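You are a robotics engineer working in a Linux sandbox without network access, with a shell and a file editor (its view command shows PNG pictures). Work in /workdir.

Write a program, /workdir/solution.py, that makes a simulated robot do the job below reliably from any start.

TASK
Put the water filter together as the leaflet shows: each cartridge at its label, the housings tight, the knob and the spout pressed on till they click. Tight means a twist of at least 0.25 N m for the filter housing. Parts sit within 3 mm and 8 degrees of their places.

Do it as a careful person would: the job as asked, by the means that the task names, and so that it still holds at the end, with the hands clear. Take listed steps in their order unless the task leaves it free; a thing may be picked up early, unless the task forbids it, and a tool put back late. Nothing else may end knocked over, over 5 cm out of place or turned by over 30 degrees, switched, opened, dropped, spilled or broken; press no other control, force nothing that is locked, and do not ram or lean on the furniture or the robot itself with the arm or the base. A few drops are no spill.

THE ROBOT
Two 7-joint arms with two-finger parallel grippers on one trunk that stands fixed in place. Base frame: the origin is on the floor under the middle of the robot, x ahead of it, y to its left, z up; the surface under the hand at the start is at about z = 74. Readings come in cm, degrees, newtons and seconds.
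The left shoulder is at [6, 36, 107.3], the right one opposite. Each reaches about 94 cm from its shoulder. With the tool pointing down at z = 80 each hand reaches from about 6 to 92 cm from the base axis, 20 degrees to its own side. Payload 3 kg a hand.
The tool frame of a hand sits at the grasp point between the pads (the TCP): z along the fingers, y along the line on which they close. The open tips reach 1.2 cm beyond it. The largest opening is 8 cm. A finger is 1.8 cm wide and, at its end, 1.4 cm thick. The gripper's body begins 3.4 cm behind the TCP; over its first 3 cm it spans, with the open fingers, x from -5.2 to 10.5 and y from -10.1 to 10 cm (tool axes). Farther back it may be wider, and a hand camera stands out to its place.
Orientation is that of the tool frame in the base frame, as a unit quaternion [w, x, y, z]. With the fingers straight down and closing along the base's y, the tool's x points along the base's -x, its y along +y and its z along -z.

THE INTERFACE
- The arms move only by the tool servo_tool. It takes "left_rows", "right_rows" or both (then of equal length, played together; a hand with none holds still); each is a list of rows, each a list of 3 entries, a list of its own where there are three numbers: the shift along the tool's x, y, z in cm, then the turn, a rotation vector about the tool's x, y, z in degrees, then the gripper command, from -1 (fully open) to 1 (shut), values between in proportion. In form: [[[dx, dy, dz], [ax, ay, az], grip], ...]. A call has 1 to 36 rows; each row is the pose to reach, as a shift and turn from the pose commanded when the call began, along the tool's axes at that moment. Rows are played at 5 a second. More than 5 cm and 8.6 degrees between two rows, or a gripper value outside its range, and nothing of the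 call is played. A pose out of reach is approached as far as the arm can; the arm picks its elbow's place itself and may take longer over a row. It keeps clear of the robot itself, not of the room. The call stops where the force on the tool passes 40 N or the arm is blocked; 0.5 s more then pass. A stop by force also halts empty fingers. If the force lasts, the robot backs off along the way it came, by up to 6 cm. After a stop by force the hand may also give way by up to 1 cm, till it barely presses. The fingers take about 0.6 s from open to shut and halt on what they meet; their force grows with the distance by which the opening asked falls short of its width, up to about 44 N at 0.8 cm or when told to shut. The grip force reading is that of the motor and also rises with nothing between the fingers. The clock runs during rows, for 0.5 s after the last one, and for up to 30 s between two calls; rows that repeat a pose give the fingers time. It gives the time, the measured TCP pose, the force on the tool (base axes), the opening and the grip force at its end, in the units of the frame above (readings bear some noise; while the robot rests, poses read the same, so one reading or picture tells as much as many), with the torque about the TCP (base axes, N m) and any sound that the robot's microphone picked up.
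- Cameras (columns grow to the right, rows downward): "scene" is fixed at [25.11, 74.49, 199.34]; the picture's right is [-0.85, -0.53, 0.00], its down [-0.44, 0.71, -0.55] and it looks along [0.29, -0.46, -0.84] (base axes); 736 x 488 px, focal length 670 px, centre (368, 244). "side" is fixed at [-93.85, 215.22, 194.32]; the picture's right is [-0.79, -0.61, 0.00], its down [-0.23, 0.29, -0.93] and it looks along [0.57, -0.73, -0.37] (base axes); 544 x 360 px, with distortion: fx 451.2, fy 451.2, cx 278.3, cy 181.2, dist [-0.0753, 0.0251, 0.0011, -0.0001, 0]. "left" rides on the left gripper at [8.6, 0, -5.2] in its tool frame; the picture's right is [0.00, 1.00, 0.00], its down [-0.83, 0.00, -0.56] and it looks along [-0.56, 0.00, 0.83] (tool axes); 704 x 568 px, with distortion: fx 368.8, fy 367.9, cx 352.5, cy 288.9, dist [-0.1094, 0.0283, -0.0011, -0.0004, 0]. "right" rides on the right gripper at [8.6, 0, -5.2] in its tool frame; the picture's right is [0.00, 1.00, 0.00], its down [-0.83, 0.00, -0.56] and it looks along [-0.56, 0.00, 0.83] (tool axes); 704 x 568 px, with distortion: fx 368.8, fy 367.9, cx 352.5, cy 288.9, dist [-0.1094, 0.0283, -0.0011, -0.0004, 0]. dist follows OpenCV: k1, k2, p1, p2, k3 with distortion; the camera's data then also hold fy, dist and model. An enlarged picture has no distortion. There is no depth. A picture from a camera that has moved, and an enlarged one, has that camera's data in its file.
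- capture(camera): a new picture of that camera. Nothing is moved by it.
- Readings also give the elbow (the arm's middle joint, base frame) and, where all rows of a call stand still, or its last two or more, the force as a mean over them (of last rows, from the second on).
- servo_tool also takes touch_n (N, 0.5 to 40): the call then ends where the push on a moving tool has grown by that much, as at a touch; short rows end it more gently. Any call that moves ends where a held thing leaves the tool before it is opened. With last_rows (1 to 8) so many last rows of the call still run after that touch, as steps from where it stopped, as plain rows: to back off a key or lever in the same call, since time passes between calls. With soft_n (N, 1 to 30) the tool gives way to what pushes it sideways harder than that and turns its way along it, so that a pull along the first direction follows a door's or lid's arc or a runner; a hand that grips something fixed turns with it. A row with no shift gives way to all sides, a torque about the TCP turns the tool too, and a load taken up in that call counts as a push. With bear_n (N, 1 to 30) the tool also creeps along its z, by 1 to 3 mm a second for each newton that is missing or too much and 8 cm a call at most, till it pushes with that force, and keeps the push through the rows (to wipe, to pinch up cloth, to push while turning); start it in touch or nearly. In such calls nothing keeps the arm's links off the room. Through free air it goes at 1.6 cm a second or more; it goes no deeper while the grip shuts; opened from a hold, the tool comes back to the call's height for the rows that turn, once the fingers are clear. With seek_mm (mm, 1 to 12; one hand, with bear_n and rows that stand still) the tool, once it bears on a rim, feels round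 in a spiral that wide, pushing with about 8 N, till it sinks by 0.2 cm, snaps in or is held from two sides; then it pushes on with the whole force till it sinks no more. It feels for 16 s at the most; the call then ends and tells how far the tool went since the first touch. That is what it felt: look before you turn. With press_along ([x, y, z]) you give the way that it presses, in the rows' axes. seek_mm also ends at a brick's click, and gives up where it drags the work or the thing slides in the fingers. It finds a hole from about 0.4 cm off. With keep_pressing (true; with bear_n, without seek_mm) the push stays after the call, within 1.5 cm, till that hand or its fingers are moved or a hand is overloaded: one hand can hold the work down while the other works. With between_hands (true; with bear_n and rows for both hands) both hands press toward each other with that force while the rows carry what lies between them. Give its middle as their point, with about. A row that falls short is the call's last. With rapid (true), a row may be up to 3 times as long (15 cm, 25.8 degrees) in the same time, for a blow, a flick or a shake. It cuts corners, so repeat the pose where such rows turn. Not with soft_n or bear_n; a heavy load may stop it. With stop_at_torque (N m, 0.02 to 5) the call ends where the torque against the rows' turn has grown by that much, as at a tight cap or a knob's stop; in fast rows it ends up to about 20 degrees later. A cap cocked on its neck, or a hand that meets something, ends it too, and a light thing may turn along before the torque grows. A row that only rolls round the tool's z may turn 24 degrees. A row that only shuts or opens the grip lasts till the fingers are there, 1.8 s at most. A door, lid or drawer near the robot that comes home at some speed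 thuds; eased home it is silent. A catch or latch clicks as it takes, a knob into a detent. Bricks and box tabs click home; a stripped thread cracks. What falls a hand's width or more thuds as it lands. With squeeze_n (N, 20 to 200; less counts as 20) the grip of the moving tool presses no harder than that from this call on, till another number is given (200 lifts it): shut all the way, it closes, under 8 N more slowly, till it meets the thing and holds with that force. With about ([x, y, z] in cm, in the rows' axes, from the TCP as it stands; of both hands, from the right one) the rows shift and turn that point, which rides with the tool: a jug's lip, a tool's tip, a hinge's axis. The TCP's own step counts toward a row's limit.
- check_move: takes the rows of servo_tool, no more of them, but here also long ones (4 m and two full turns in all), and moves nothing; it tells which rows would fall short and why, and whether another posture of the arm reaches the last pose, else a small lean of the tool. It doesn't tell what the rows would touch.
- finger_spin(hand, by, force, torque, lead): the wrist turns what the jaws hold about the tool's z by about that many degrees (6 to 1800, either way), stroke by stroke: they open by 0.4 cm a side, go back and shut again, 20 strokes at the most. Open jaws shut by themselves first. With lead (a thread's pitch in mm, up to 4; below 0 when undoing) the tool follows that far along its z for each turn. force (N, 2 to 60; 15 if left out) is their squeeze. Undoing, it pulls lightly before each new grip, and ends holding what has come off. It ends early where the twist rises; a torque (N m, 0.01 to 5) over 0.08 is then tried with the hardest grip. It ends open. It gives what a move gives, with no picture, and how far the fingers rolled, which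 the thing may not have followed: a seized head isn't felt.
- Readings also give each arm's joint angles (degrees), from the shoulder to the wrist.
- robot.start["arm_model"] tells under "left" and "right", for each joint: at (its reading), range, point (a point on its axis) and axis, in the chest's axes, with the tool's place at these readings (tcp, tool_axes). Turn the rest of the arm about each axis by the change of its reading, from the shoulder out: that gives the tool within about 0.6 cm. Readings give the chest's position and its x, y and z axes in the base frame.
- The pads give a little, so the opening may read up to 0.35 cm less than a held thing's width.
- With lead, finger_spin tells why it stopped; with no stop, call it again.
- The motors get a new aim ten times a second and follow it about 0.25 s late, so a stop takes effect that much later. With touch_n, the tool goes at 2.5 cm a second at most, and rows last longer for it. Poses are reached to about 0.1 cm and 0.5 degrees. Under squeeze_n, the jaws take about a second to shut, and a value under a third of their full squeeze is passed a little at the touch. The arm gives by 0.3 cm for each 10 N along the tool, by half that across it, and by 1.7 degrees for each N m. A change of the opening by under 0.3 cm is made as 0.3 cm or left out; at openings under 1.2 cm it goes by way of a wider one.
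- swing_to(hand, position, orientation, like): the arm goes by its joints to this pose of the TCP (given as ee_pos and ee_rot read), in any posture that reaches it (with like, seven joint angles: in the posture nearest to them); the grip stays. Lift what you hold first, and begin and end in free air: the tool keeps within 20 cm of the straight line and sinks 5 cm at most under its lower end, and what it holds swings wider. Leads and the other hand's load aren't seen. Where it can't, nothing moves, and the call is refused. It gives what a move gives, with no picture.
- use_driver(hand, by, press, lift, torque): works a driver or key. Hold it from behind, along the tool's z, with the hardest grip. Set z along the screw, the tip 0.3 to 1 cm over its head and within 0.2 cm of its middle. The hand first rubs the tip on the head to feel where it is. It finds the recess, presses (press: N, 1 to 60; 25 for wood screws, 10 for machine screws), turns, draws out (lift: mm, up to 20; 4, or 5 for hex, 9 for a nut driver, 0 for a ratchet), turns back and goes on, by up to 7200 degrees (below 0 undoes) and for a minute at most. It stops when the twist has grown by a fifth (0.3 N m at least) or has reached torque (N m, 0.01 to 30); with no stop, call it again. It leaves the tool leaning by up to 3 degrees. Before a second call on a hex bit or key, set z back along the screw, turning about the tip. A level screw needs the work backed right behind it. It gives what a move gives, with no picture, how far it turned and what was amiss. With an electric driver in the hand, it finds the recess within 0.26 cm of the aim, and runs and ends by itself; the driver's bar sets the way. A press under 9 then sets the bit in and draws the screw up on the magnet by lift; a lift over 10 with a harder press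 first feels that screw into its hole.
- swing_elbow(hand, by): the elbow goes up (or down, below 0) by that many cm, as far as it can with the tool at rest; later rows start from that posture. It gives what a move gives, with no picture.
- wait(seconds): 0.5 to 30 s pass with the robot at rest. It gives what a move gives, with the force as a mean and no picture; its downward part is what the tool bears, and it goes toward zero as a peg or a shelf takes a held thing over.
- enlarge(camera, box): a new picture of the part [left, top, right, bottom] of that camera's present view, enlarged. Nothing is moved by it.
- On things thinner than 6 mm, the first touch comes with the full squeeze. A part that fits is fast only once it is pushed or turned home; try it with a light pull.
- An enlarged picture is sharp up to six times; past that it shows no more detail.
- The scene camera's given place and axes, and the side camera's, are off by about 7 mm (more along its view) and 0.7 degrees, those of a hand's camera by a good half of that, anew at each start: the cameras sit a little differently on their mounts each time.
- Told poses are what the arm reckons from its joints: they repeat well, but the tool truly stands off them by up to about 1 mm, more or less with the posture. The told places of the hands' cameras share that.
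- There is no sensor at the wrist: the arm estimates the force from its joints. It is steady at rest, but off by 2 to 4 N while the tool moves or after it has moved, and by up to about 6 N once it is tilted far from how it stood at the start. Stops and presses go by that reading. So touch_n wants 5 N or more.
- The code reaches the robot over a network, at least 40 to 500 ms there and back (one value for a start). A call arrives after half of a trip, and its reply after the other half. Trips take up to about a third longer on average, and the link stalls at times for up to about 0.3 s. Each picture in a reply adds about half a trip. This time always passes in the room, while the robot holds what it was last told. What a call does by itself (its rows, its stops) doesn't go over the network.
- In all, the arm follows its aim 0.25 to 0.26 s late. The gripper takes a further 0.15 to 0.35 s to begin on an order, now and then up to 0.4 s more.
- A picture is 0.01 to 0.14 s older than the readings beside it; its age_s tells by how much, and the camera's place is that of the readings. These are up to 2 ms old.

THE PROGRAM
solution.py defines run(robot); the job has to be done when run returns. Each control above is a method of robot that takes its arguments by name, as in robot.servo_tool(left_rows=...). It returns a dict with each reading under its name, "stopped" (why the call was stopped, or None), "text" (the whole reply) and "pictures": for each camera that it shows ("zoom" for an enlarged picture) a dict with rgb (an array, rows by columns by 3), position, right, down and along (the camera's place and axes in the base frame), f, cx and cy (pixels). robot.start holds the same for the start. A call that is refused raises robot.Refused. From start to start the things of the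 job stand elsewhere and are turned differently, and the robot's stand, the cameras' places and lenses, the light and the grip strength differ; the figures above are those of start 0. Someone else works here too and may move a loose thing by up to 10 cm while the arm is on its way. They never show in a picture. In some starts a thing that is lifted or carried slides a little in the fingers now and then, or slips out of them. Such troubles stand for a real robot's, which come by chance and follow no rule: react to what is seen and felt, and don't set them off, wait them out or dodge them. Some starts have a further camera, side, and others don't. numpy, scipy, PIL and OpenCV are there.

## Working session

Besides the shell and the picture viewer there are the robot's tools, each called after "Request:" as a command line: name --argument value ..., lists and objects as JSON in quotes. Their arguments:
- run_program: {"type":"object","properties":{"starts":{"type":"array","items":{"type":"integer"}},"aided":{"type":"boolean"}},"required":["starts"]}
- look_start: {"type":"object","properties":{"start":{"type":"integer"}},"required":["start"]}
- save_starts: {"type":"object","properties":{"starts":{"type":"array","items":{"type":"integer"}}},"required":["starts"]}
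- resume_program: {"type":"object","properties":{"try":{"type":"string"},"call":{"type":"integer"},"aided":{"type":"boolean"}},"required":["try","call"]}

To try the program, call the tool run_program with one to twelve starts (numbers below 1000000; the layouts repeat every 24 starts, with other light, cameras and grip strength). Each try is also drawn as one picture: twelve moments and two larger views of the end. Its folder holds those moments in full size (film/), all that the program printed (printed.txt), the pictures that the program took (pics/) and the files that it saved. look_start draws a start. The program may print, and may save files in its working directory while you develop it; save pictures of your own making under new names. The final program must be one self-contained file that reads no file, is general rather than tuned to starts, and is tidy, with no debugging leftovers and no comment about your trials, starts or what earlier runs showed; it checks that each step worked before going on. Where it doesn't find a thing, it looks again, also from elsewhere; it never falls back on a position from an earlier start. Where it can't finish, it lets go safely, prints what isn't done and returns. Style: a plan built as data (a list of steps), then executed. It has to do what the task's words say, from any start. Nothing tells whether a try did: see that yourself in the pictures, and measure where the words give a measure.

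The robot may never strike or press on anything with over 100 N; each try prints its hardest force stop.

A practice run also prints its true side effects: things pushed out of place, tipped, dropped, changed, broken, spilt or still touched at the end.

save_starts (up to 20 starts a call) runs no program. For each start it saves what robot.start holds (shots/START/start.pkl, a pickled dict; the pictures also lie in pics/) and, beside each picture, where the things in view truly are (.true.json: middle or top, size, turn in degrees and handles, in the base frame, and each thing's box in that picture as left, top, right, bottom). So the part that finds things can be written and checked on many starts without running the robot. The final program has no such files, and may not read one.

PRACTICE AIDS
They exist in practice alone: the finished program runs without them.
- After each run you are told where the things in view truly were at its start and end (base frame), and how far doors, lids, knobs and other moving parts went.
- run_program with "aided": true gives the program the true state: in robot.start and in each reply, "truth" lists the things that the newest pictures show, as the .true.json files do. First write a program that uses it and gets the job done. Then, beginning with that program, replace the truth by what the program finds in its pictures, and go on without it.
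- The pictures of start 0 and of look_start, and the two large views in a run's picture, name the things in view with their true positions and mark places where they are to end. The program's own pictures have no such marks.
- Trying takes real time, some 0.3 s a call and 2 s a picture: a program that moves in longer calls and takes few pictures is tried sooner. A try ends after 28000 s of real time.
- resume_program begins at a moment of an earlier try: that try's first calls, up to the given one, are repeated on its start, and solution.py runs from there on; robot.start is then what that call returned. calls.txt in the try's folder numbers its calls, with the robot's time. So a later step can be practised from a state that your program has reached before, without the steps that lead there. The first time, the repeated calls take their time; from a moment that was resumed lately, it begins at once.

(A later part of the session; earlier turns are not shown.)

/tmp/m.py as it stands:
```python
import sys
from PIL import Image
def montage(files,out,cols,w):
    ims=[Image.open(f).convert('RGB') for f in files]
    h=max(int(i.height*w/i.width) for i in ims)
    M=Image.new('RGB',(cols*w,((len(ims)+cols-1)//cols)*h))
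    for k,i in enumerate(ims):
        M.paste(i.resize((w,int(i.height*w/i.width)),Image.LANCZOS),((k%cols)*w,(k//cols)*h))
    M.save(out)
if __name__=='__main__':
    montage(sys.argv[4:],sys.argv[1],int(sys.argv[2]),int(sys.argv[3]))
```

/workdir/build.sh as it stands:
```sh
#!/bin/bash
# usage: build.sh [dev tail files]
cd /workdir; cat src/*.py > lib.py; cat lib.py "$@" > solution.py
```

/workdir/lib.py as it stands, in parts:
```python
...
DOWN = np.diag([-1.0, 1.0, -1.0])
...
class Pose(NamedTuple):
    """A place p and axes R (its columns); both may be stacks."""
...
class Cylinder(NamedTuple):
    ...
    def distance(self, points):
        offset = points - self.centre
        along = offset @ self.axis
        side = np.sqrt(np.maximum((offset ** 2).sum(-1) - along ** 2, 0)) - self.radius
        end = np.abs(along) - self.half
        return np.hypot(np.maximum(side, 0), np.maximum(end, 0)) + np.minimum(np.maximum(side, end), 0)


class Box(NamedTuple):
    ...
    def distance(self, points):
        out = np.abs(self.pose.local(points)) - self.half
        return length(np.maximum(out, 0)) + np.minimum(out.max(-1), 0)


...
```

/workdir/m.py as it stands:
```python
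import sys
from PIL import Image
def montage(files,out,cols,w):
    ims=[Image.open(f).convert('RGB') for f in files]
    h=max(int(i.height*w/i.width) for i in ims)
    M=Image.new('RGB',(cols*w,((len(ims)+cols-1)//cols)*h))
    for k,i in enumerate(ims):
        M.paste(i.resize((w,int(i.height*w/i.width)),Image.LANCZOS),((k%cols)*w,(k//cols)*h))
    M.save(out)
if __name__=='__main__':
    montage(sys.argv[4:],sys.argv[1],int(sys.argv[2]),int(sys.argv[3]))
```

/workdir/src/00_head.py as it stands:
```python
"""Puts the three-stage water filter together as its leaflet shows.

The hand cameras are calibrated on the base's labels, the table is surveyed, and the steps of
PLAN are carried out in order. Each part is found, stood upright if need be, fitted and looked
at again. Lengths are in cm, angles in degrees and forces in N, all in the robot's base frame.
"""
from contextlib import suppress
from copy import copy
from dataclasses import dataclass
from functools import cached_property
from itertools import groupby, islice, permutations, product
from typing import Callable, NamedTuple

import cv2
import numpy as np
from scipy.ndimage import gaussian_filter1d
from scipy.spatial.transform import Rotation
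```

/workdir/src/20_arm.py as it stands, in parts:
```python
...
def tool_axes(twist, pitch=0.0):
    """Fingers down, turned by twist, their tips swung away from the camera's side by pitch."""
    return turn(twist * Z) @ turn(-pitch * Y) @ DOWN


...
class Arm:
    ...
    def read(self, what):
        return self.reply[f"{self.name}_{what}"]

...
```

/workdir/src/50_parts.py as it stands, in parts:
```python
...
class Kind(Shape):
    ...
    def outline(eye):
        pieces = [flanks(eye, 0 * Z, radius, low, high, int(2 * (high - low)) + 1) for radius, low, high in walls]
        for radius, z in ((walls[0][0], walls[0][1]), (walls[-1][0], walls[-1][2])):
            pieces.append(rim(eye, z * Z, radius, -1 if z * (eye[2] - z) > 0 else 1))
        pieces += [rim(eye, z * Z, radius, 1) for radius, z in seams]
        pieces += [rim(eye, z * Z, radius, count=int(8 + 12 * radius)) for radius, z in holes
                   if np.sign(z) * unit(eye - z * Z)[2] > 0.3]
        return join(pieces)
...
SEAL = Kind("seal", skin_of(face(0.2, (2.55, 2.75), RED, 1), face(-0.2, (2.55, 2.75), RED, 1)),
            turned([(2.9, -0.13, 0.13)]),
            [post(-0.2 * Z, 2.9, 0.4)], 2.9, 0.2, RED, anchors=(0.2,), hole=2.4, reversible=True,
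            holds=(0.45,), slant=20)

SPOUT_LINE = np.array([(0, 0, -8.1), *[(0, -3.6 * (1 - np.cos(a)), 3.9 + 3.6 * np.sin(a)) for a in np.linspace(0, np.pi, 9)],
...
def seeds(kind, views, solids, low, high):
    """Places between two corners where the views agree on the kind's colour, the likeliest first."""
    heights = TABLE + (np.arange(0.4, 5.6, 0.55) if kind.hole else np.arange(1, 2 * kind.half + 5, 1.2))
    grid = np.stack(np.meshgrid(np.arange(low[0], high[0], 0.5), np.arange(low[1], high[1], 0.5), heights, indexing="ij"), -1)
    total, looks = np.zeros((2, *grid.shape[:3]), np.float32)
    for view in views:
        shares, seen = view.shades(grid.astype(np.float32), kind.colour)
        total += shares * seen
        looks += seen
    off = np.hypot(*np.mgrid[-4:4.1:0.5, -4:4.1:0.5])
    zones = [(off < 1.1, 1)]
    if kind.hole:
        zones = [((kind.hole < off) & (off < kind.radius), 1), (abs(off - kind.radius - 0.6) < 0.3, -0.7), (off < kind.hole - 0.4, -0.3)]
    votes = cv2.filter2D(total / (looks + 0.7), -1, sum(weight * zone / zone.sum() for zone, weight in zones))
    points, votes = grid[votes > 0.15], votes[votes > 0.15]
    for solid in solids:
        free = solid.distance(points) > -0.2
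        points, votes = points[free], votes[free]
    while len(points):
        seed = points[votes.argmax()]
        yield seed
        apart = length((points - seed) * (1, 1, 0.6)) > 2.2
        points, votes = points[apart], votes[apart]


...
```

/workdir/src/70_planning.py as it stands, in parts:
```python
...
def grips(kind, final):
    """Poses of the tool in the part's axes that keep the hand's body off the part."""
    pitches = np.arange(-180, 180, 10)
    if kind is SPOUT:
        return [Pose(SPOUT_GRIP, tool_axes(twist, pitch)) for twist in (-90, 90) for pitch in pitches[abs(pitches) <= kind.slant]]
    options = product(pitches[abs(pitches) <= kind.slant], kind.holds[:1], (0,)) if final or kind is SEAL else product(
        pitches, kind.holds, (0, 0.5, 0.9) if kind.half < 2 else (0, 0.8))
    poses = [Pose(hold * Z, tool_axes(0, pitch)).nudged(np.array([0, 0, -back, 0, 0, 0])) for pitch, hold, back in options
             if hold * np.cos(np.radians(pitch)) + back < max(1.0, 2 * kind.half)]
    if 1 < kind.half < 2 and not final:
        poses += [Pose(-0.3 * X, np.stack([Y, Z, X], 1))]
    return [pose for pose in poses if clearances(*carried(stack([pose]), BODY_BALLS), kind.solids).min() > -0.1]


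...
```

View /workdir/start0/pics/000_scene.png

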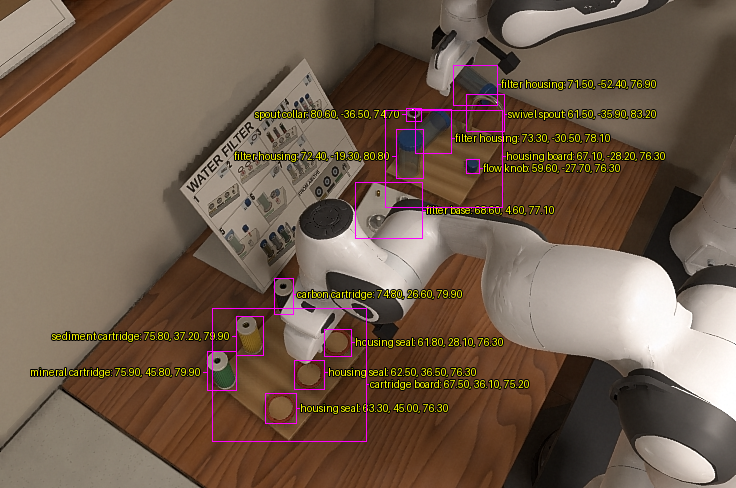

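```bash
cd /workdir && cat dev/t_exp1.py dev/t_x.py; ls runs; ./build.sh; cd exp; export OMP_NUM_THREADS=1 OPENBLAS_NUM_THREADS=1; (python3 t10.py 24 25 26 27 28 29 > ../v/t10a.txt 2>&1 &) ; python3 t10.py 30 31 32 33 34 35 > ../v/t10b.txt 2>&1; sleep 20; grep -hv "to_seat" ../v/t10a.txt ../v/t10b.txt | cut -c1-150
```

```text
SETBACKS = 2
_check_seat = Scene.check_seat
def _lax(scene, part, views):
    try: _check_seat(scene, part, views)
    except Setback as e: log('LAX', e)
Scene.check_seat = _lax
def tr(name, p):
    c = _S['truth'].get(_NAMES.get(name, name), [])
    if not c: return None
    t = min(c, key=lambda t: length(np.array(t['centre']) - p)); return t['centre'], t['tilt']
def snap(arm, tag):
    v = arm.look(); cv2.imwrite('s%04d_%s.jpg' % (v.number, tag), np.clip((v.rgb - 5) * (200 / np.percentile(v.rgb, 98)), 0, 255).astype('u1')[:, :, ::-1]); return v
def st(arm, tag): log('   >', tag, arm.pose.p, 'w', arm.width, 'gf', arm.read('gripper_force'), 'F', arm.read('force'), tr('seal', arm.pose.p))
def cage(arm, job, neck, twist):
    R = tool_axes(twist); arm.opening = 8
    arm.travel(Pose(neck + 6 * Z, R), job.scene.solids()); snap(arm, 'precage')
    arm.line(Pose(neck + 3 * Z, R), step=1); arm.line(Pose(neck + 1.35 * Z, R), step=.4, touch_n=7); st(arm, 'cage down')
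    for o in (7.2, 6.7, 6.3, 5.9): arm.grip(o); st(arm, 'cage %.1f' % o)
    arm.grip(6.8); arm.line(Pose(neck + 6 * Z, R), step=1); st(arm, 'caged')
def seal_test(job):
    sc = job.scene; arm = job.arms[0]
    seals = sorted([p for p in sc.loose if p.shape is SEAL], key=lambda p: -p.pose.p[1])
    for k, part in enumerate(seals):
      try:
        log('######## seal', k)
        sc.track(part, job.inspect(arm, part, part)); R = tool_axes(0); c = part.pose.p
        neck = sc.base.place(NECKS[k])
        if k == 0:      # light hold, set on the table, then squash there
            job.take(Move(0, arm, part, Pose(c + .45 * Z, R), None)); job.lift(arm); st(arm, 'lifted')
            c = np.array([50, 14, TABLE + .2]); arm.travel(Pose(c + 3 * Z, R), sc.solids(), 2.5); snap(arm, 'carried'); st(arm, 'carried')
            arm.line(Pose(c + 1.1 * Z, R), step=.4, touch_n=7); let_go(arm, 6); part = Thing(SEAL, level(*c)); sc.loose.append(part)
            sc.track(part, job.inspect(arm, part, part)); c = part.pose.p
            pick = job.reach(Move(0, arm, part, Pose(c + 1.05 * Z, R), None), 6.8)
            arm.line(pick.shifted(1 * Z), step=1); arm.line(pick.shifted(-.4 * Z), step=.15, touch_n=5); st(arm, 'touch')
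            arm.line(arm.pose.shifted(.12 * Z)); st(arm, 'eased')
        else:           # tips level with the ring's underside, lift it just clear of the peg, squash
            pick = job.reach(Move(0, arm, part, Pose(c + (.95 if k == 1 else .85) * Z, R), None), 6.7)
            arm.line(pick, step=.5); arm.settle(pick); take_lightly(arm, SEAL); st(arm, 'light')
            arm.line(pick.shifted(.55 * Z), step=.15); st(arm, 'raised')
        sc.loose.remove(part)
        if k == 2:
            for o in (5.3, 4.8, 4.3, 3.8, 3.3, 2.9): arm.grip(o); st(arm, 'squash %.1f' % o)
        arm.grip(0, squeeze_n=20); arm.pause(); st(arm, 'squashed'); snap(arm, 'squashed')
        arm.line(arm.pose.shifted(2.5 * Z), step=.5); st(arm, 'lifted'); snap(arm, 'lifted')
        if arm.width < 1: arm.grip(8); continue
        arm.travel(Pose(neck + 6 * Z, R), sc.solids(), 2.5); st(arm, 'over'); snap(arm, 'over')
        arm.line(Pose(neck + 2.7 * Z, R), step=.4, touch_n=7); st(arm, 'down')
        for o in ((3, 3.5, 4, 4.5, 5, 5.4, 5.8, 6.6) if k != 1 else (5.8, 6.6)): arm.grip(o); st(arm, 'open %.1f' % o)
        arm.line(Pose(neck + 6 * Z, R), step=1); log('neck', neck); st(arm, 'released')
        cage(arm, job, neck, 0); cage(arm, job, neck, 75); snap(arm, 'end'); st(arm, 'end')
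      except Setback as e:
        log('SETBACK', e); job.recover()
def light_stats(job):
    sc = job.scene; arm = job.arms[0]; R = tool_axes(0)
    for part, hold in zip([p for p in sc.loose if p.shape is SEAL], (.25, .45, .7)):
      try:
        sc.track(part, job.inspect(arm, part, part))
        for o in (5.80, 5.78, 5.79, 5.77, 5.78, 5.76, 5.75, 5.73):
            pick = job.reach(Move(0, arm, part, Pose(part.pose.p + hold * Z, R), None), 6.7)
            arm.line(pick, step=.7); arm.settle(pick); arm.grip(o); rec = []
            def note(): t = tr('seal', arm.pose.p); rec.append('%.2f/%.1f/%.1f' % (arm.width, arm.read('gripper_force'), arm.pose.p[2] - t[0][2]))
            note(); arm.pause(); note()
            if arm.read('gripper_force') < 15:
                arm.line(pick.shifted(.7 * Z), step=.25); note()
                for _ in range(3): arm.pause(2.5); note()
                arm.line(pick, step=.3)
            log('#### hold %.2f cmd %.2f' % (hold, o), *rec); arm.grip(6.7); arm.line(pick.shifted(6 * Z), step=1.2)
      except Setback as e:
        log('SETBACK', e); job.recover()
def _run(robot):
    global PLAN
    job = Job(robot); job.survey(); x, y, _ = job.scene.base.p
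    mode = min({'seal': (65.7, 0), 'light': (68, -11), 'roll': (68.6, 4.6), 'last': (64.8, -11), 'last2': (65, 5)}.items(), key=lambda m: np.hypot(m[1][0] - x, m[1][1] - y))[0]
    log('MODE', mode)
    if mode == 'seal': seal_test(job)
    elif mode == 'light': light_stats(job); seal_test(job)
    elif mode == 'roll':
        job.carry_out(PLAN[6:9])
        for s in PLAN[9:]: job.carry_out([s])
    else:
        for s in PLAN[9:]: job.carry_out([s])
    for arm in job.arms: arm.park(job.scene.solids())
def run(robot):
    np.set_printoptions(precision=2,suppress=True,linewidth=200)
    a=Arm(robot,'left'); a.opening=a.width
    def tr():
        c=[t for t in a.reply.get('truth',[]) if t['name']=='housing seal']
        return c and (lambda t:(t['centre'],t['tilt']))(min(c,key=lambda t:length(np.array(t['centre'])-a.pose.p)))
    def show(t): print(t,a.reply['clock'],a.pose.p,'w',a.width,'gf',a.read('gripper_force'),'F',a.reply.get('left_mean force'),tr(),a.reply['stopped'] or '')
    def snap():
        z=robot.enlarge(camera='left',box=[180,250,530,500]); return z
    show('start'); c=np.array([60.03,31.93,76.3]); R=tool_axes(0)
    for hold in (.95,.45):
        a.opening=6.7; a.line(Pose(c+hold*Z,R),step=.5); a.settle(Pose(c+hold*Z,R)); a.pause(); show('down'); snap()
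        for o in (5.76,5.70,5.64,5.5):
            a.grip(o); show(' close %.2f'%o); a.pause(); show('   wait')
            if o==5.64: snap()
            a.grip(o+.6); a.pause(); show('   open')
        if hold>.5: a.grip(6.7,squeeze_n=200)
002_start0
003_start3
004_start3
005_start3
006_start3
006_start6
006_start8
007_start6
008_start10
008_start7
009_start7
009_start8
010_start7
010_start8
011_start7
011_start8
012_start6
012_start7
012_start8
013_start24
013_start25
013_start26
013_start27
013_start28
013_start29
013_start30
013_start31
013_start32
013_start33
013_start34
013_start35
014_start27
014_start30
014_start31
014_start32
015_start30
016_start30
017_start30
018_start24
018_start26
018_start27
018_start29
018_start32
019_start24
020_start27
24 [68.65  4.57 77.58]
  2.7s o_table right housing [ 73. -31.  78.] cost 10.9 pick[tw   80 lean 24] put[tw  -75 lean 70] at [48.  0. 80.] tilt 0
  2.6s g_moves right housing [ 72. -53.  77.] cost 14.5 pick[tw  -75 lean 50] put[tw  -75 lean 50] at [ 73. -48.  77.] tilt 90
  2.5s g_moves right housing [ 72. -51.  77.] cost 7.4 pick[tw  -75 lean 34] put[tw  -75 lean 34] at [ 74. -46.  77.] tilt 90
  0.7s o_table right housing [ 73. -48.  77.] cost 14.1 pick[tw  -17 lean 24] put[tw  -45 lean 70] at [48. -0. 80.] tilt 0
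25 [74.12 -0.97 77.66]
  4.3s o_table right housing [ 78. -48.  78.] cost 5.2 pick[tw   50 lean 24] put[tw   75 lean 59] at [48.  0. 80.] tilt 0
  3.4s o_table right housing [ 75. -25.  78.] cost 8.9 pick[tw   92 lean 24] put[tw  -30 lean 70] at [48.  0. 80.] tilt 0
  5.9s g_moves right housing [ 92. -36.  77.] cost 8.3 pick[tw  150 lean 35] put[tw  150 lean 35] at [ 88. -33.  77.] tilt 89
  1.0s o_table right housing [ 90. -35.  77.] cost 20.6 pick[tw   60 lean 12] put[tw   90 lean  9] at [48. -0. 77.] tilt 90
  2.0s o_table left housing [48. -0. 77.] cost 2.8 pick[tw   90 lean 39] put[tw  -75 lean 50] at [48.  0. 80.] tilt 0
26 [ 67.89 -11.1   77.54]
  1.4s o_table left carbon  [84. 19. 76.] cost 3.5 pick[tw    0 lean 19] put[tw   44 lean 70] at [45.  0. 79.] tilt 0
  1.2s o_table right housing [ 83. -49.  77.] cost 13.5 pick[tw   -1 lean  5] put[tw   89 lean  0] at [45.  0. 77.] tilt 89
  1.2s o_table right housing [45.  0. 77.] cost 3.1 pick[tw   89 lean 39] put[tw   74 lean 50] at [45. -0. 80.] tilt 0
27 [65.73 -0.02 77.52]
  3.7s o_table right housing [ 74. -24.  78.] cost 8.9 pick[tw  102 lean 30] put[tw   75 lean 59] at [45.  4. 80.] tilt 0
  2.2s o_table right housing [ 82. -39.  78.] cost 13.6 pick[tw   -1 lean 10] put[tw   89 lean  0] at [45.  4. 77.] tilt 90
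  3.4s o_table left housing [45.  4. 77.] cost 3.3 pick[tw   90 lean 39] put[tw  -75 lean 50] at [45.  4. 80.] tilt 0
  1.2s o_table right housing [ 74. -51.  77.] cost 14.5 pick[tw   14 lean 12] put[tw   90 lean  9] at [45.  4. 77.] tilt 90
  1.6s o_table left housing [45.  4. 77.] cost 3.3 pick[tw  -90 lean 39] put[tw  -75 lean 50] at [45.  4. 80.] tilt 0
28 [66.59 -1.24 77.54]
30 [67.96 -0.03 77.53]
  1.9s o_table left mineral [77. 49. 76.] cost 3.7 pick[tw  -97 lean 20] put[tw   60 lean 70] at [48.  0. 79.] tilt 0
  0.7s o_table right housing [ 69. -49.  77.] cost 8.2 pick[tw   -4 lean 21] put[tw   75 lean 70] at [48.  0. 80.] tilt 0
31 [68.58 -0.61 77.51]
  2.1s o_table left mineral [75. 50. 76.] cost 3.4 pick[tw   88 lean 40] put[tw  -75 lean 50] at [48. -0. 79.] tilt 180
  3.0s o_table right housing [ 76. -24.  78.] cost 7.8 pick[tw   41 lean 20] put[tw  -59 lean 70] at [48.  0. 80.] tilt 0
  3.3s o_table right housing [ 80. -42.  78.] cost 14.9 pick[tw   19 lean 11] put[tw   89 lean  0] at [48.  0. 77.] tilt 89
  4.3s o_table left housing [48.  0. 77.] cost 2.8 pick[tw   89 lean 39] put[tw  -75 lean 50] at [48. -0. 80.] tilt 0
  1.2s o_table right housing [ 72. -34.  78.] cost 4.1 pick[tw  -31 lean 30] put[tw   75 lean 59] at [48. -0. 80.] tilt 0
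32 [65.02  4.8  77.53]
  3.1s o_table right housing [ 82. -41.  77.] cost 8.6 pick[tw   68 lean 19] put[tw  -60 lean 70] at [42. -0. 80.] tilt 0
  1.6s o_table right housing [ 75. -19.  78.] cost 13.0 pick[tw   53 lean  0] put[tw   89 lean  0] at [45.  4. 77.] tilt 89
  1.4s o_table right housing [45.  4. 77.] cost 3.3 pick[tw   89 lean 39] put[tw   74 lean 50] at [45.  4. 80.] tilt 0
33 [72.22 -5.9  77.51]
  3.5s o_table right housing [ 76. -28.  78.] cost 4.9 pick[tw   17 lean 30] put[tw    0 lean 59] at [48.  0. 80.] tilt 0
  2.1s o_table right housing [ 82. -47.  78.] cost 11.2 pick[tw    0 lean 29] put[tw  -45 lean 70] at [48.  0. 80.] tilt 0
  1.4s o_table right housing [ 87. -37.  77.] cost 15.0 pick[tw   70 lean 15] put[tw   89 lean  0] at [48. -0. 77.] tilt 89
  1.3s o_table left housing [48. -0. 77.] cost 2.8 pick[tw   90 lean 39] put[tw  -75 lean 50] at [48. -0. 80.] tilt 0
34 [ 63.49 -11.66  77.57]
  2.1s o_table left mineral [82. 34. 76.] cost 3.8 pick[tw   17 lean 19] put[tw   60 lean 70] at [45. -0. 79.] tilt 0
  1.6s o_table right housing [ 80. -46.  78.] cost 13.2 pick[tw   14 lean 10] put[tw   89 lean  0] at [45.  0. 77.] tilt 89
  1.5s o_table left housing [45.  0. 77.] cost 3.2 pick[tw   89 lean 39] put[tw  -75 lean 50] at [45.  0. 80.] tilt 0
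35 [69.13 -0.86 77.54]
  1.7s o_table left sedimen [84. 29. 76.] cost 3.7 pick[tw   -3 lean 19] put[tw   60 lean 70] at [48.  0. 79.] tilt 0
  3.1s o_table right housing [ 73. -26.  78.] cost 5.6 pick[tw  101 lean 30] put[tw   75 lean 59] at [48.  0. 80.] tilt 0
  2.1s o_table right housing [ 72. -50.  78.] cost 13.1 pick[tw  -89 lean  8] put[tw   90 lean  0] at [48.  0. 77.] tilt 90
  3.3s o_table right housing [48.  0. 77.] cost 2.8 pick[tw   89 lean 39] put[tw   74 lean 50] at [48.  0. 80.] tilt 0
  1.0s o_table right housing [ 91. -33.  77.] cost 21.2 pick[tw  113 lean 24] put[tw   90 lean  9] at [48.  0. 77.] tilt 90
  2.2s o_table right housing [48.  0. 77.] cost 2.8 pick[tw  -90 lean 39] put[tw   74 lean 50] at [48. -0. 80.] tilt 0
```

```bash
cd /workdir && grep -c . v/t10a.txt v/t10b.txt; grep -h NONE v/t10?.txt; tail -22 v/t10a.txt | grep -v to_seat | cut -c1-140; ls runs/018_start*/s*.jpg | head -40; grep -n ">" runs/018_start24/log.txt | head -40 | cut -c1-170
```

```text
v/t10a.txt:106
v/t10b.txt:101
29 [ 64.74 -11.06  77.44]
  2.3s o_table left mineral [70. 42. 76.] cost 3.7 pick[tw   94 lean 40] put[tw  -75 lean 50] at [45. -0. 79.] tilt 180
  1.6s o_table right housing [ 81. -48.  77.] cost 18.0 pick[tw  -28 lean 10] put[tw   89 lean  0] at [45.  0. 77.] tilt 89
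  2.8s o_table right housing [45.  0. 77.] cost 3.1 pick[tw   90 lean 39] put[tw   74 lean 50] at [45.  0. 80.] tilt 0
  1.4s o_table right housing [ 82. -39.  77.] cost 13.8 pick[tw  -71 lean  7] put[tw   90 lean  0] at [45. -0. 77.] tilt 89
  1.3s o_table left housing [45. -0. 77.] cost 3.1 pick[tw  -90 lean 39] put[tw  -75 lean 50] at [45.  0. 80.] tilt 0
  2.8s o_table right knob [ 63. -28.  76.] cost 14.0 pick[tw  -81 lean 25] put[tw   89 lean  9] at [45. -0. 75.] tilt 90
  14.9s o_table left knob [45. -0. 75.] cost 4.7 pick[tw  -89 lean 29] put[tw   30 lean 40] at [45.  0. 76.] tilt 19
runs/018_start26/s0474_carried.jpg
runs/018_start26/s0493_squashed.jpg
runs/018_start26/s0495_lifted.jpg
runs/018_start26/s0499_over.jpg
runs/018_start26/s0512_precage.jpg
runs/018_start26/s0524_precage.jpg
runs/018_start26/s0533_end.jpg
runs/018_start26/s0550_squashed.jpg
runs/018_start26/s0552_lifted.jpg
runs/018_start26/s0586_squashed.jpg
runs/018_start26/s0588_lifted.jpg
runs/018_start27/s0102_carried.jpg
runs/018_start27/s0120_squashed.jpg
runs/018_start27/s0122_lifted.jpg
runs/018_start27/s0125_over.jpg
runs/018_start27/s0138_precage.jpg
runs/018_start27/s0149_precage.jpg
runs/018_start27/s0158_end.jpg
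105:<run_path>.Setback: the left hand has no free way to [ 36.  38. 108.]
```

```bash
cd /workdir && python3 m.py v/a.png 2 1400 runs/018_start26/s0495_lifted.jpg runs/018_start26/s0499_over.jpg runs/018_start27/s0125_over.jpg runs/018_start27/s0102_carried.jpg; grep -n "   >" runs/018_start27/log.txt | head -40 | cut -c1-170
```

```text
27:  134 c99      > lifted [60.94 40.38 79.24] w 5.73 gf 1.7 F [1.2, -0.2, 0.4] ([61.0, 40.3, 78.7], 0)
28:  138 c102     > carried [50.1  14.06 77.17] w 5.73 gf 1.5 F [-0.2, -0.7, 1.3] ([50.1, 14.0, 76.3], 1)
33:  157 c116     > touch [49.96 13.98 75.25] w 6.83 gf 0.1 F [-0.7, 0.5, 2.0] ([50.0, 13.9, 74.2], 0)
34:  158 c117     > eased [49.97 14.   75.34] w 6.83 gf 0.0 F [-0.9, 0.5, 0.6] ([50.0, 13.9, 74.2], 0)
37:  162 c119     > squashed [49.96 13.97 75.41] w 2.57 gf 17.0 F [-1.5, 0.8, 3.3] ([49.9, 13.9, 74.2], 0)
38:  164 c121     > lifted [50.   13.93 77.88] w 2.57 gf 17.0 F [0.1, 0.0, -1.8] ([50.0, 13.9, 76.7], 0)
39:  166 c124     > over [65.71 12.16 83.42] w 2.57 gf 16.3 F [-1.1, 0.1, 1.5] ([65.7, 12.1, 82.2], 1)
41:  168 c126     > down [65.69 12.01 80.75] w 2.15 gf 0.0 F [-0.1, -1.3, 1.7] ([65.7, 12.0, 79.0], 1)
42:  170 c127     > open 3.0 [65.69 12.02 80.76] w 2.96 gf 0.0 F [-0.5, -0.7, 1.1] ([65.7, 11.9, 77.7], 0)
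43:  170 c128     > open 3.5 [65.69 12.02 80.76] w 3.47 gf 0.1 F [-0.5, -0.7, 1.0] ([65.7, 11.9, 77.7], 0)
44:  172 c129     > open 4.0 [65.69 12.02 80.76] w 3.98 gf 0.0 F [-0.4, -0.8, 1.1] ([65.7, 11.9, 77.7], 0)
45:  173 c130     > open 4.5 [65.69 12.02 80.77] w 4.49 gf 0.2 F [-0.4, -0.7, 1.1] ([65.7, 11.9, 77.7], 0)
46:  174 c131     > open 5.0 [65.69 12.02 80.76] w 4.95 gf 0.1 F [-0.4, -0.7, 1.2] ([65.7, 11.9, 77.7], 0)
47:  175 c132     > open 5.4 [65.69 12.02 80.76] w 5.38 gf 0.1 F [-0.4, -0.7, 1.1] ([65.7, 11.9, 77.7], 0)
48:  176 c133     > open 5.8 [65.69 12.02 80.76] w 5.77 gf 0.0 F [-0.4, -0.7, 1.1] ([65.7, 11.9, 77.7], 0)
49:  177 c134     > open 6.6 [65.69 12.02 80.76] w 6.55 gf 0.1 F [-0.4, -0.8, 1.1] ([65.7, 11.9, 77.7], 0)
51:  178 c135     > released [65.73 12.13 83.46] w 6.55 gf 0.0 F [-0.5, 0.6, -0.5] ([65.7, 11.9, 77.7], 0)
53:  184 c140     > cage down [65.7  12.13 78.82] w 7.96 gf 0.0 F [-1.2, 0.3, 2.7] ([65.7, 11.9, 77.7], 0)
54:  184 c141     > cage 7.2 [65.64 12.08 78.77] w 7.18 gf 0.0 F [0.1, -0.2, 0.5] ([65.7, 11.9, 77.7], 0)
55:  185 c142     > cage 6.7 [65.66 12.08 78.78] w 6.67 gf 0.2 F [0.1, -0.3, 1.0] ([65.7, 11.9, 77.7], 0)
56:  187 c143     > cage 6.3 [65.66 12.08 78.78] w 6.28 gf 0.1 F [0.1, -0.3, 1.1] ([65.7, 11.9, 77.7], 0)
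57:  188 c144     > cage 5.9 [65.66 12.08 78.78] w 5.89 gf 0.2 F [0.1, -0.4, 1.1] ([65.7, 12.0, 77.7], 0)
58:  191 c146     > caged [65.73 12.12 83.54] w 6.79 gf 0.1 F [0.7, 0.2, 0.6] ([65.7, 12.0, 77.7], 0)
60:  198 c151     > cage down [65.75 12.04 78.84] w 7.96 gf 0.2 F [-0.5, -0.5, 1.8] ([65.7, 12.0, 77.7], 0)
61:  199 c152     > cage 7.2 [65.74 12.03 78.85] w 7.18 gf 0.1 F [-0.6, -0.4, 1.8] ([65.7, 12.0, 77.7], 0)
62:  200 c153     > cage 6.7 [65.74 12.03 78.85] w 6.67 gf 0.0 F [-0.6, -0.4, 1.8] ([65.7, 12.0, 77.7], 0)
63:  201 c154     > cage 6.3 [65.74 12.03 78.85] w 6.28 gf 0.0 F [-0.5, -0.4, 1.8] ([65.7, 12.0, 77.7], 0)
64:  203 c155     > cage 5.9 [65.74 12.03 78.85] w 5.89 gf 0.0 F [-0.7, -0.3, 1.8] ([65.7, 12.0, 77.7], 0)
65:  206 c157     > caged [65.69 12.13 83.49] w 6.79 gf 0.1 F [-0.4, 0.5, -1.2] ([65.7, 12.0, 77.7], 0)
66:  206 c158     > end [65.69 12.13 83.49] w 6.79 gf 0.1 F [-0.4, 0.5, -1.2] ([65.7, 12.0, 77.7], 0)
```

View /workdir/v/a.png

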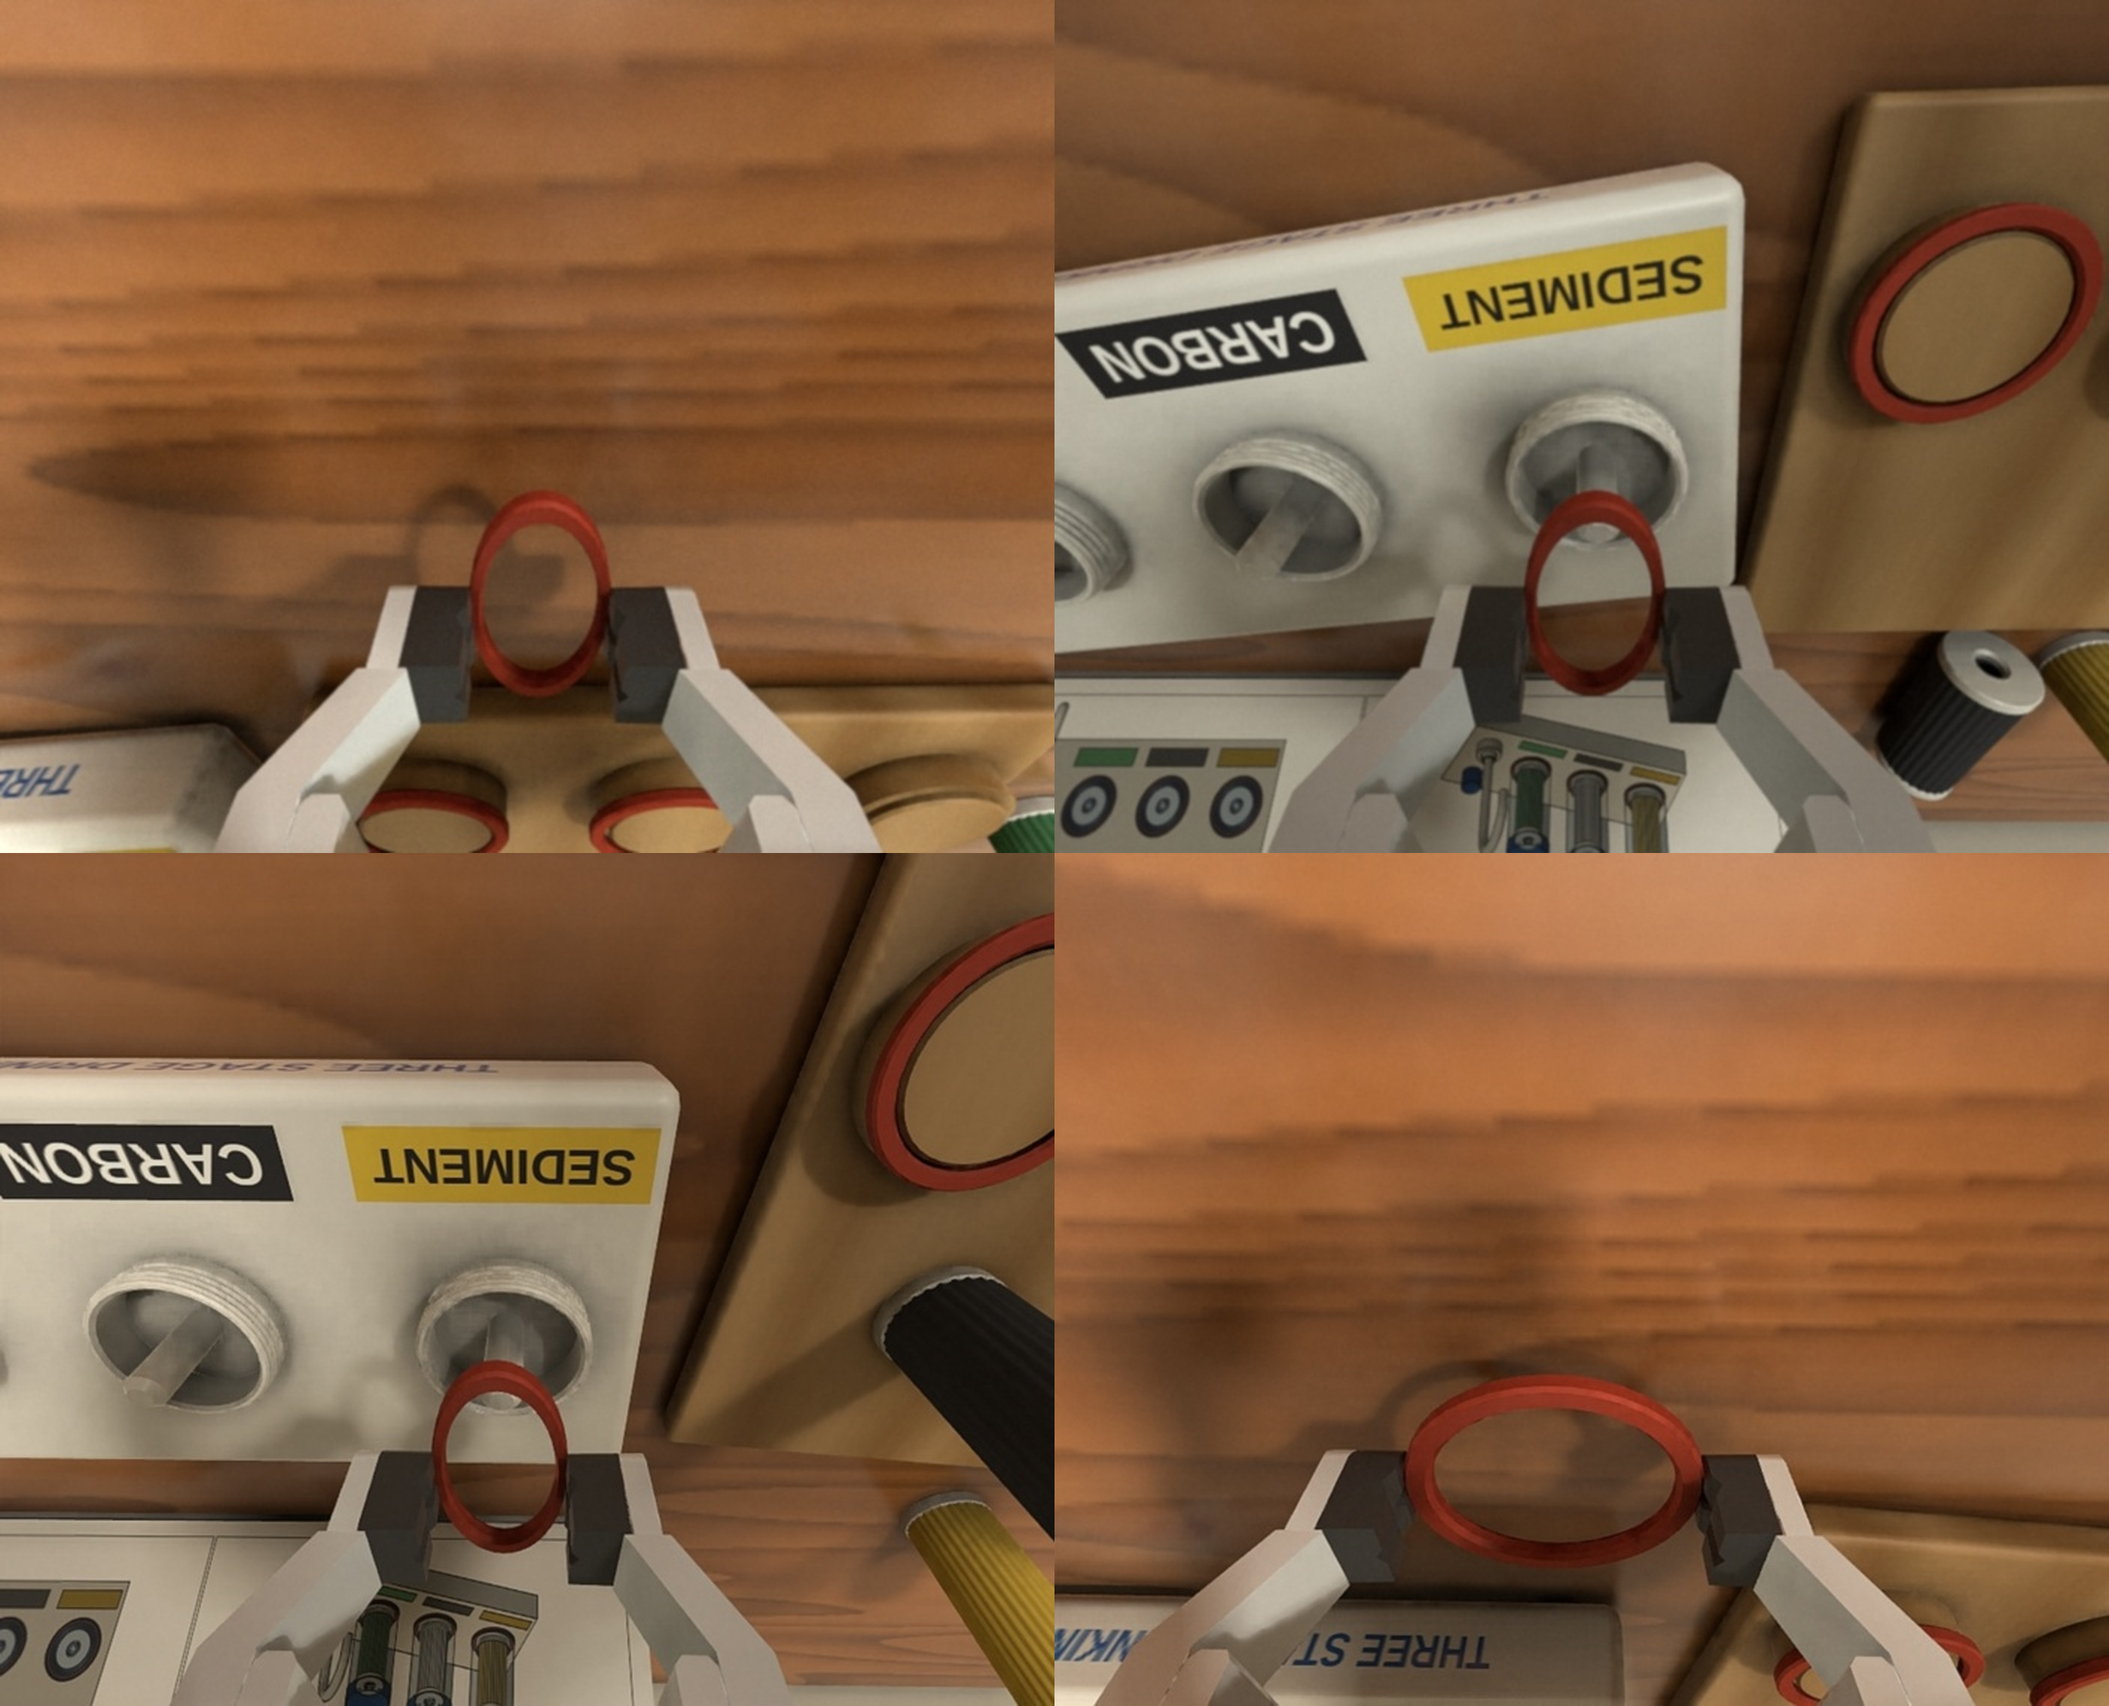

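```bash
cd /workdir && ls runs/018_start32/ | grep -i "collar\|spout" ; grep -n "check_seat" runs/018_start*/log.txt | cut -c1-220; python3 m.py v/a.png 2 700 $(ls runs/018_start*/d*check_seat_collar.jpg | head -4)
```

```text
d0127_confirm_collar.jpg
d0135_see_held_collar.jpg
d0142_check_seat_collar.jpg
d0146_check_seat_collar.jpg
d0151_judged_spout_spout.jpg
d0154_judged_spout_spout.jpg
d0199_judged_spout_spout.jpg
d0202_judged_spout_spout.jpg
d0205_confirm_spout.jpg
runs/018_start24/log.txt:38:  235 c110    fit check_seat housing [107, 110] share 0.59 moved [ 0.01  0.04 -0.06] [ 0.03 -0.02 -0.  ] at [68.28  8.   83.49] TRUE d [-0.08  0.1   0.01] tilt 0 yaw 97.0 
runs/018_start29/log.txt:78:  325 c173    fit check_seat collar [170, 173] share 0.62 moved [ 0.07  0.01 -0.09] [0.15 3.34 0.  ] at [ 62.42 -23.62  78.11] TRUE d [-0.02  0.02  0.09] tilt 0 yaw 40.0 
runs/018_start32/log.txt:40:  165 c114    fit check_seat knob [110, 114] share 0.88 moved [ 0.01 -0.06 -0.02] [-0.95  0.04  0.  ] at [67.39 -7.98 78.58] TRUE d [ 0.11 -0.12  0.02] tilt 0 yaw -127.0 
runs/018_start32/log.txt:56:  214 c146    fit check_seat collar [142, 146] share 0.38 moved [-0.   -0.12  0.06] [-5.76  5.83  0.  ] at [60.99 -7.59 78.26] TRUE d [ 0.11  0.09 -0.06] tilt 0 yaw 17.0 
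```

View /workdir/v/a.png

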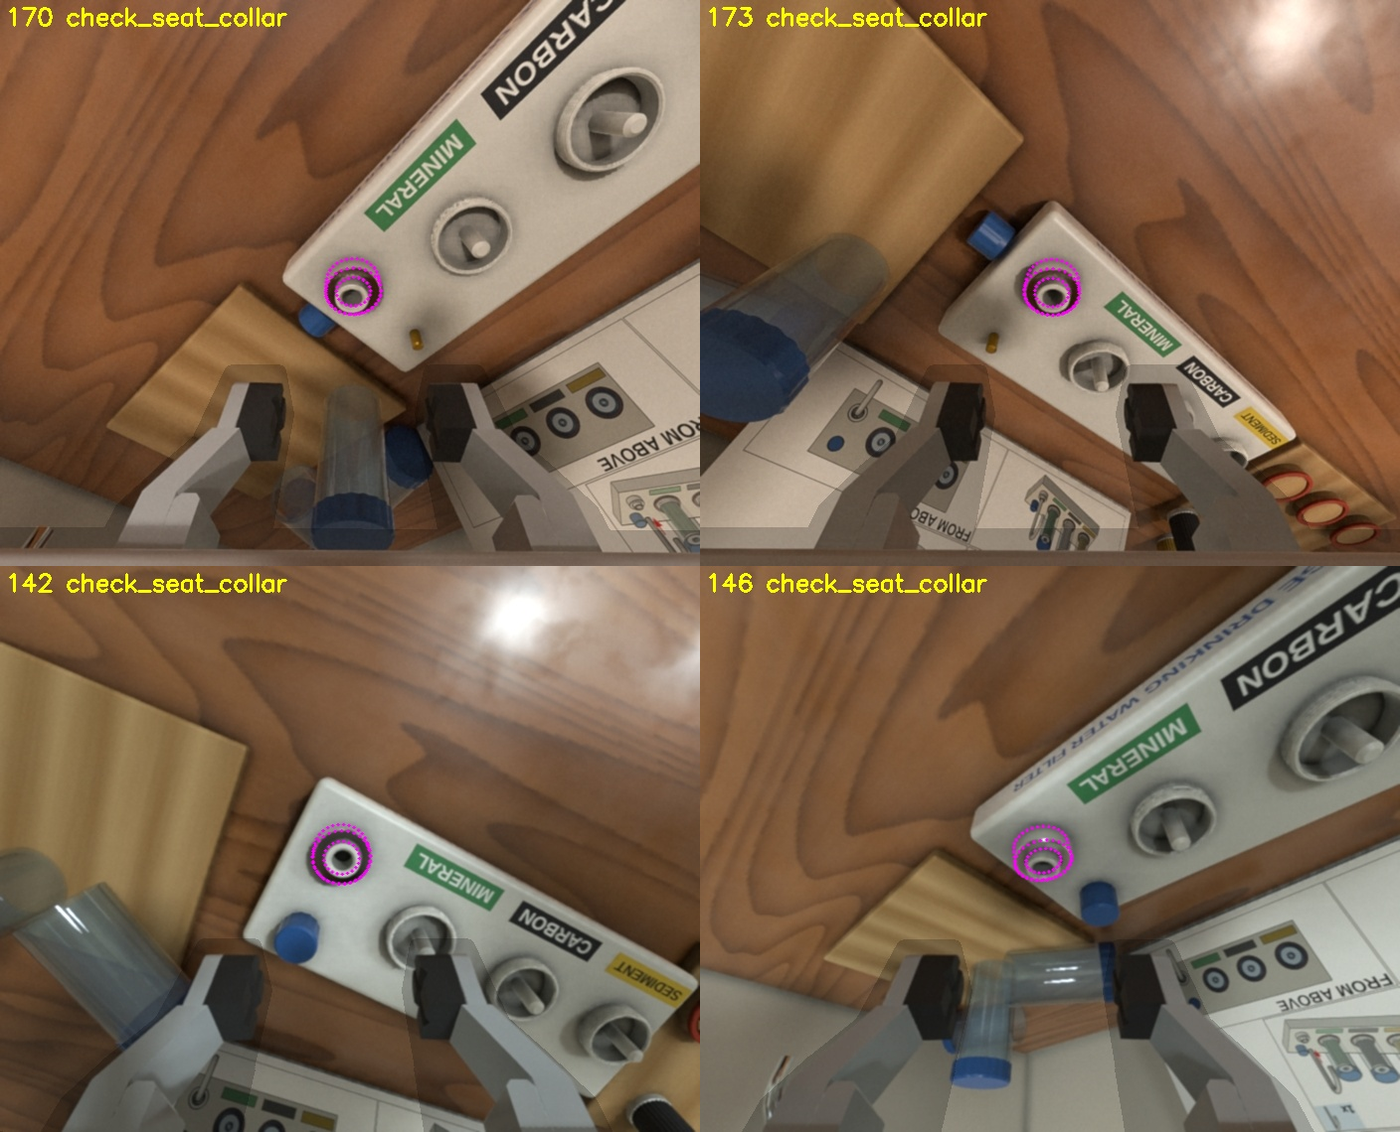

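```bash
cd /workdir && python3 - <<'E'
import re
def sub(f,a,b):
    s=open(f).read(); assert s.count(a)==1,(f,a,s.count(a)); open(f,'w').write(s.replace(a,b))
sub('src/00_head.py','from dataclasses import dataclass','from dataclasses import dataclass, replace')
sub('src/50_parts.py','''            holds=(0.45,), slant=20)
''','''            holds=(0.45, 1.12), slant=20)

SQUASHED_SEAL = replace(SEAL, outline=lambda eye: tuple(each * (1.05, 0.45, 1) for each in SEAL.outline(eye)), radius=2.9, half=1.3)
''')
sub('src/50_parts.py','''    for solid in solids:
        free = solid.distance(points) > -0.2
        points, votes = points[free], votes[free]
''','''    for solid in solids:
        if isinstance(solid, Box) or solid.radius > kind.hole:
            free = solid.distance(points) > -0.2
            points, votes = points[free], votes[free]
''')
sub('src/70_planning.py','''    options = product(pitches[abs(pitches) <= kind.slant], kind.holds[:1], (0,)) if final or kind is SEAL else product(
        pitches, kind.holds, (0, 0.5, 0.9) if kind.half < 2 else (0, 0.8))
''','''    if kind is SEAL:
        return [Pose(kind.holds[0] * Z, tool_axes(0, pitch)) for pitch in pitches[abs(pitches) <= kind.slant]] + [Pose(kind.holds[1] * Z, DOWN)]
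    options = product(pitches[abs(pitches) <= kind.slant], kind.holds[:1], (0,)) if final else product(
        pitches, kind.holds, (0, 0.5, 0.9) if kind.half < 2 else (0, 0.8))
''')
E
grep -n "def see_held" -A8 src/60_scene.py | head -3; sed -n 1,60p runs/018_start27/log.txt | grep -n "see_held\|confirm\|servo" | cut -c1-200 | head -20
```

```text
108:    def see_held(self, arm, view):
109-        """Corrects how the held part sits between the fingers."""
110-        kind, start = arm.held.shape, arm.pose.times(arm.held.pose)
23:  120 c88     fit confirm seal [88] share 0.81 moved [ 0.    0.04 -0.  ] [ 0.  0. -0.] at [60.93 40.38 76.3 ] TRUE d [ 0.07 -0.08  0.  ] tilt 0 yaw -96.0 
24:  123 c89        servo l {'touch_n': 9} [60.89 40.33 78.24] F [-1.0, 0.0, 2.0] w 6.71 gf 0.1 
25:  124 c90        servo l {'touch_n': 7} [60.95 40.35 76.83] F [1.3, 1.2, 1.6] w 6.71 gf 0.1 
29:  140 c103       servo l {'touch_n': 7} [49.97 13.94 75.34] F [-0.1, 0.2, 1.5] w 5.73 gf 1.1 
31:  152 c114    fit confirm seal [114] share 0.81 moved [-0.04  0.02 -0.  ] [0. 0. 0.] at [49.95 13.97 74.2 ] TRUE d [ 0.05 -0.07  0.  ] tilt 0 yaw -97.0 
32:  157 c116       servo l {'touch_n': 5} [49.96 13.98 75.25] F [-0.7, 0.5, 2.0] w 6.83 gf 0.1 stopped in row 10 (left hand): the force on the tool changed by as much as was asked; the 
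35:  161 c118       servo l {'squeeze_n': 20} [49.96 13.97 75.41] F [-1.6, 0.8, 3.2] w 2.57 gf 17.0 
40:  168 c126       servo l {'touch_n': 7} [65.69 12.01 80.75] F [-0.1, -1.3, 1.7] w 2.15 gf 0.0 stopped in row 8 (left hand): the held thing left the tool; the commanded pose is now the 
52:  184 c140       servo l {'touch_n': 7} [65.7  12.13 78.82] F [-1.2, 0.3, 2.7] w 7.96 gf 0.0 
59:  198 c151       servo l {'touch_n': 7} [65.75 12.04 78.84] F [-0.5, -0.5, 1.8] w 7.96 gf 0.2 
```

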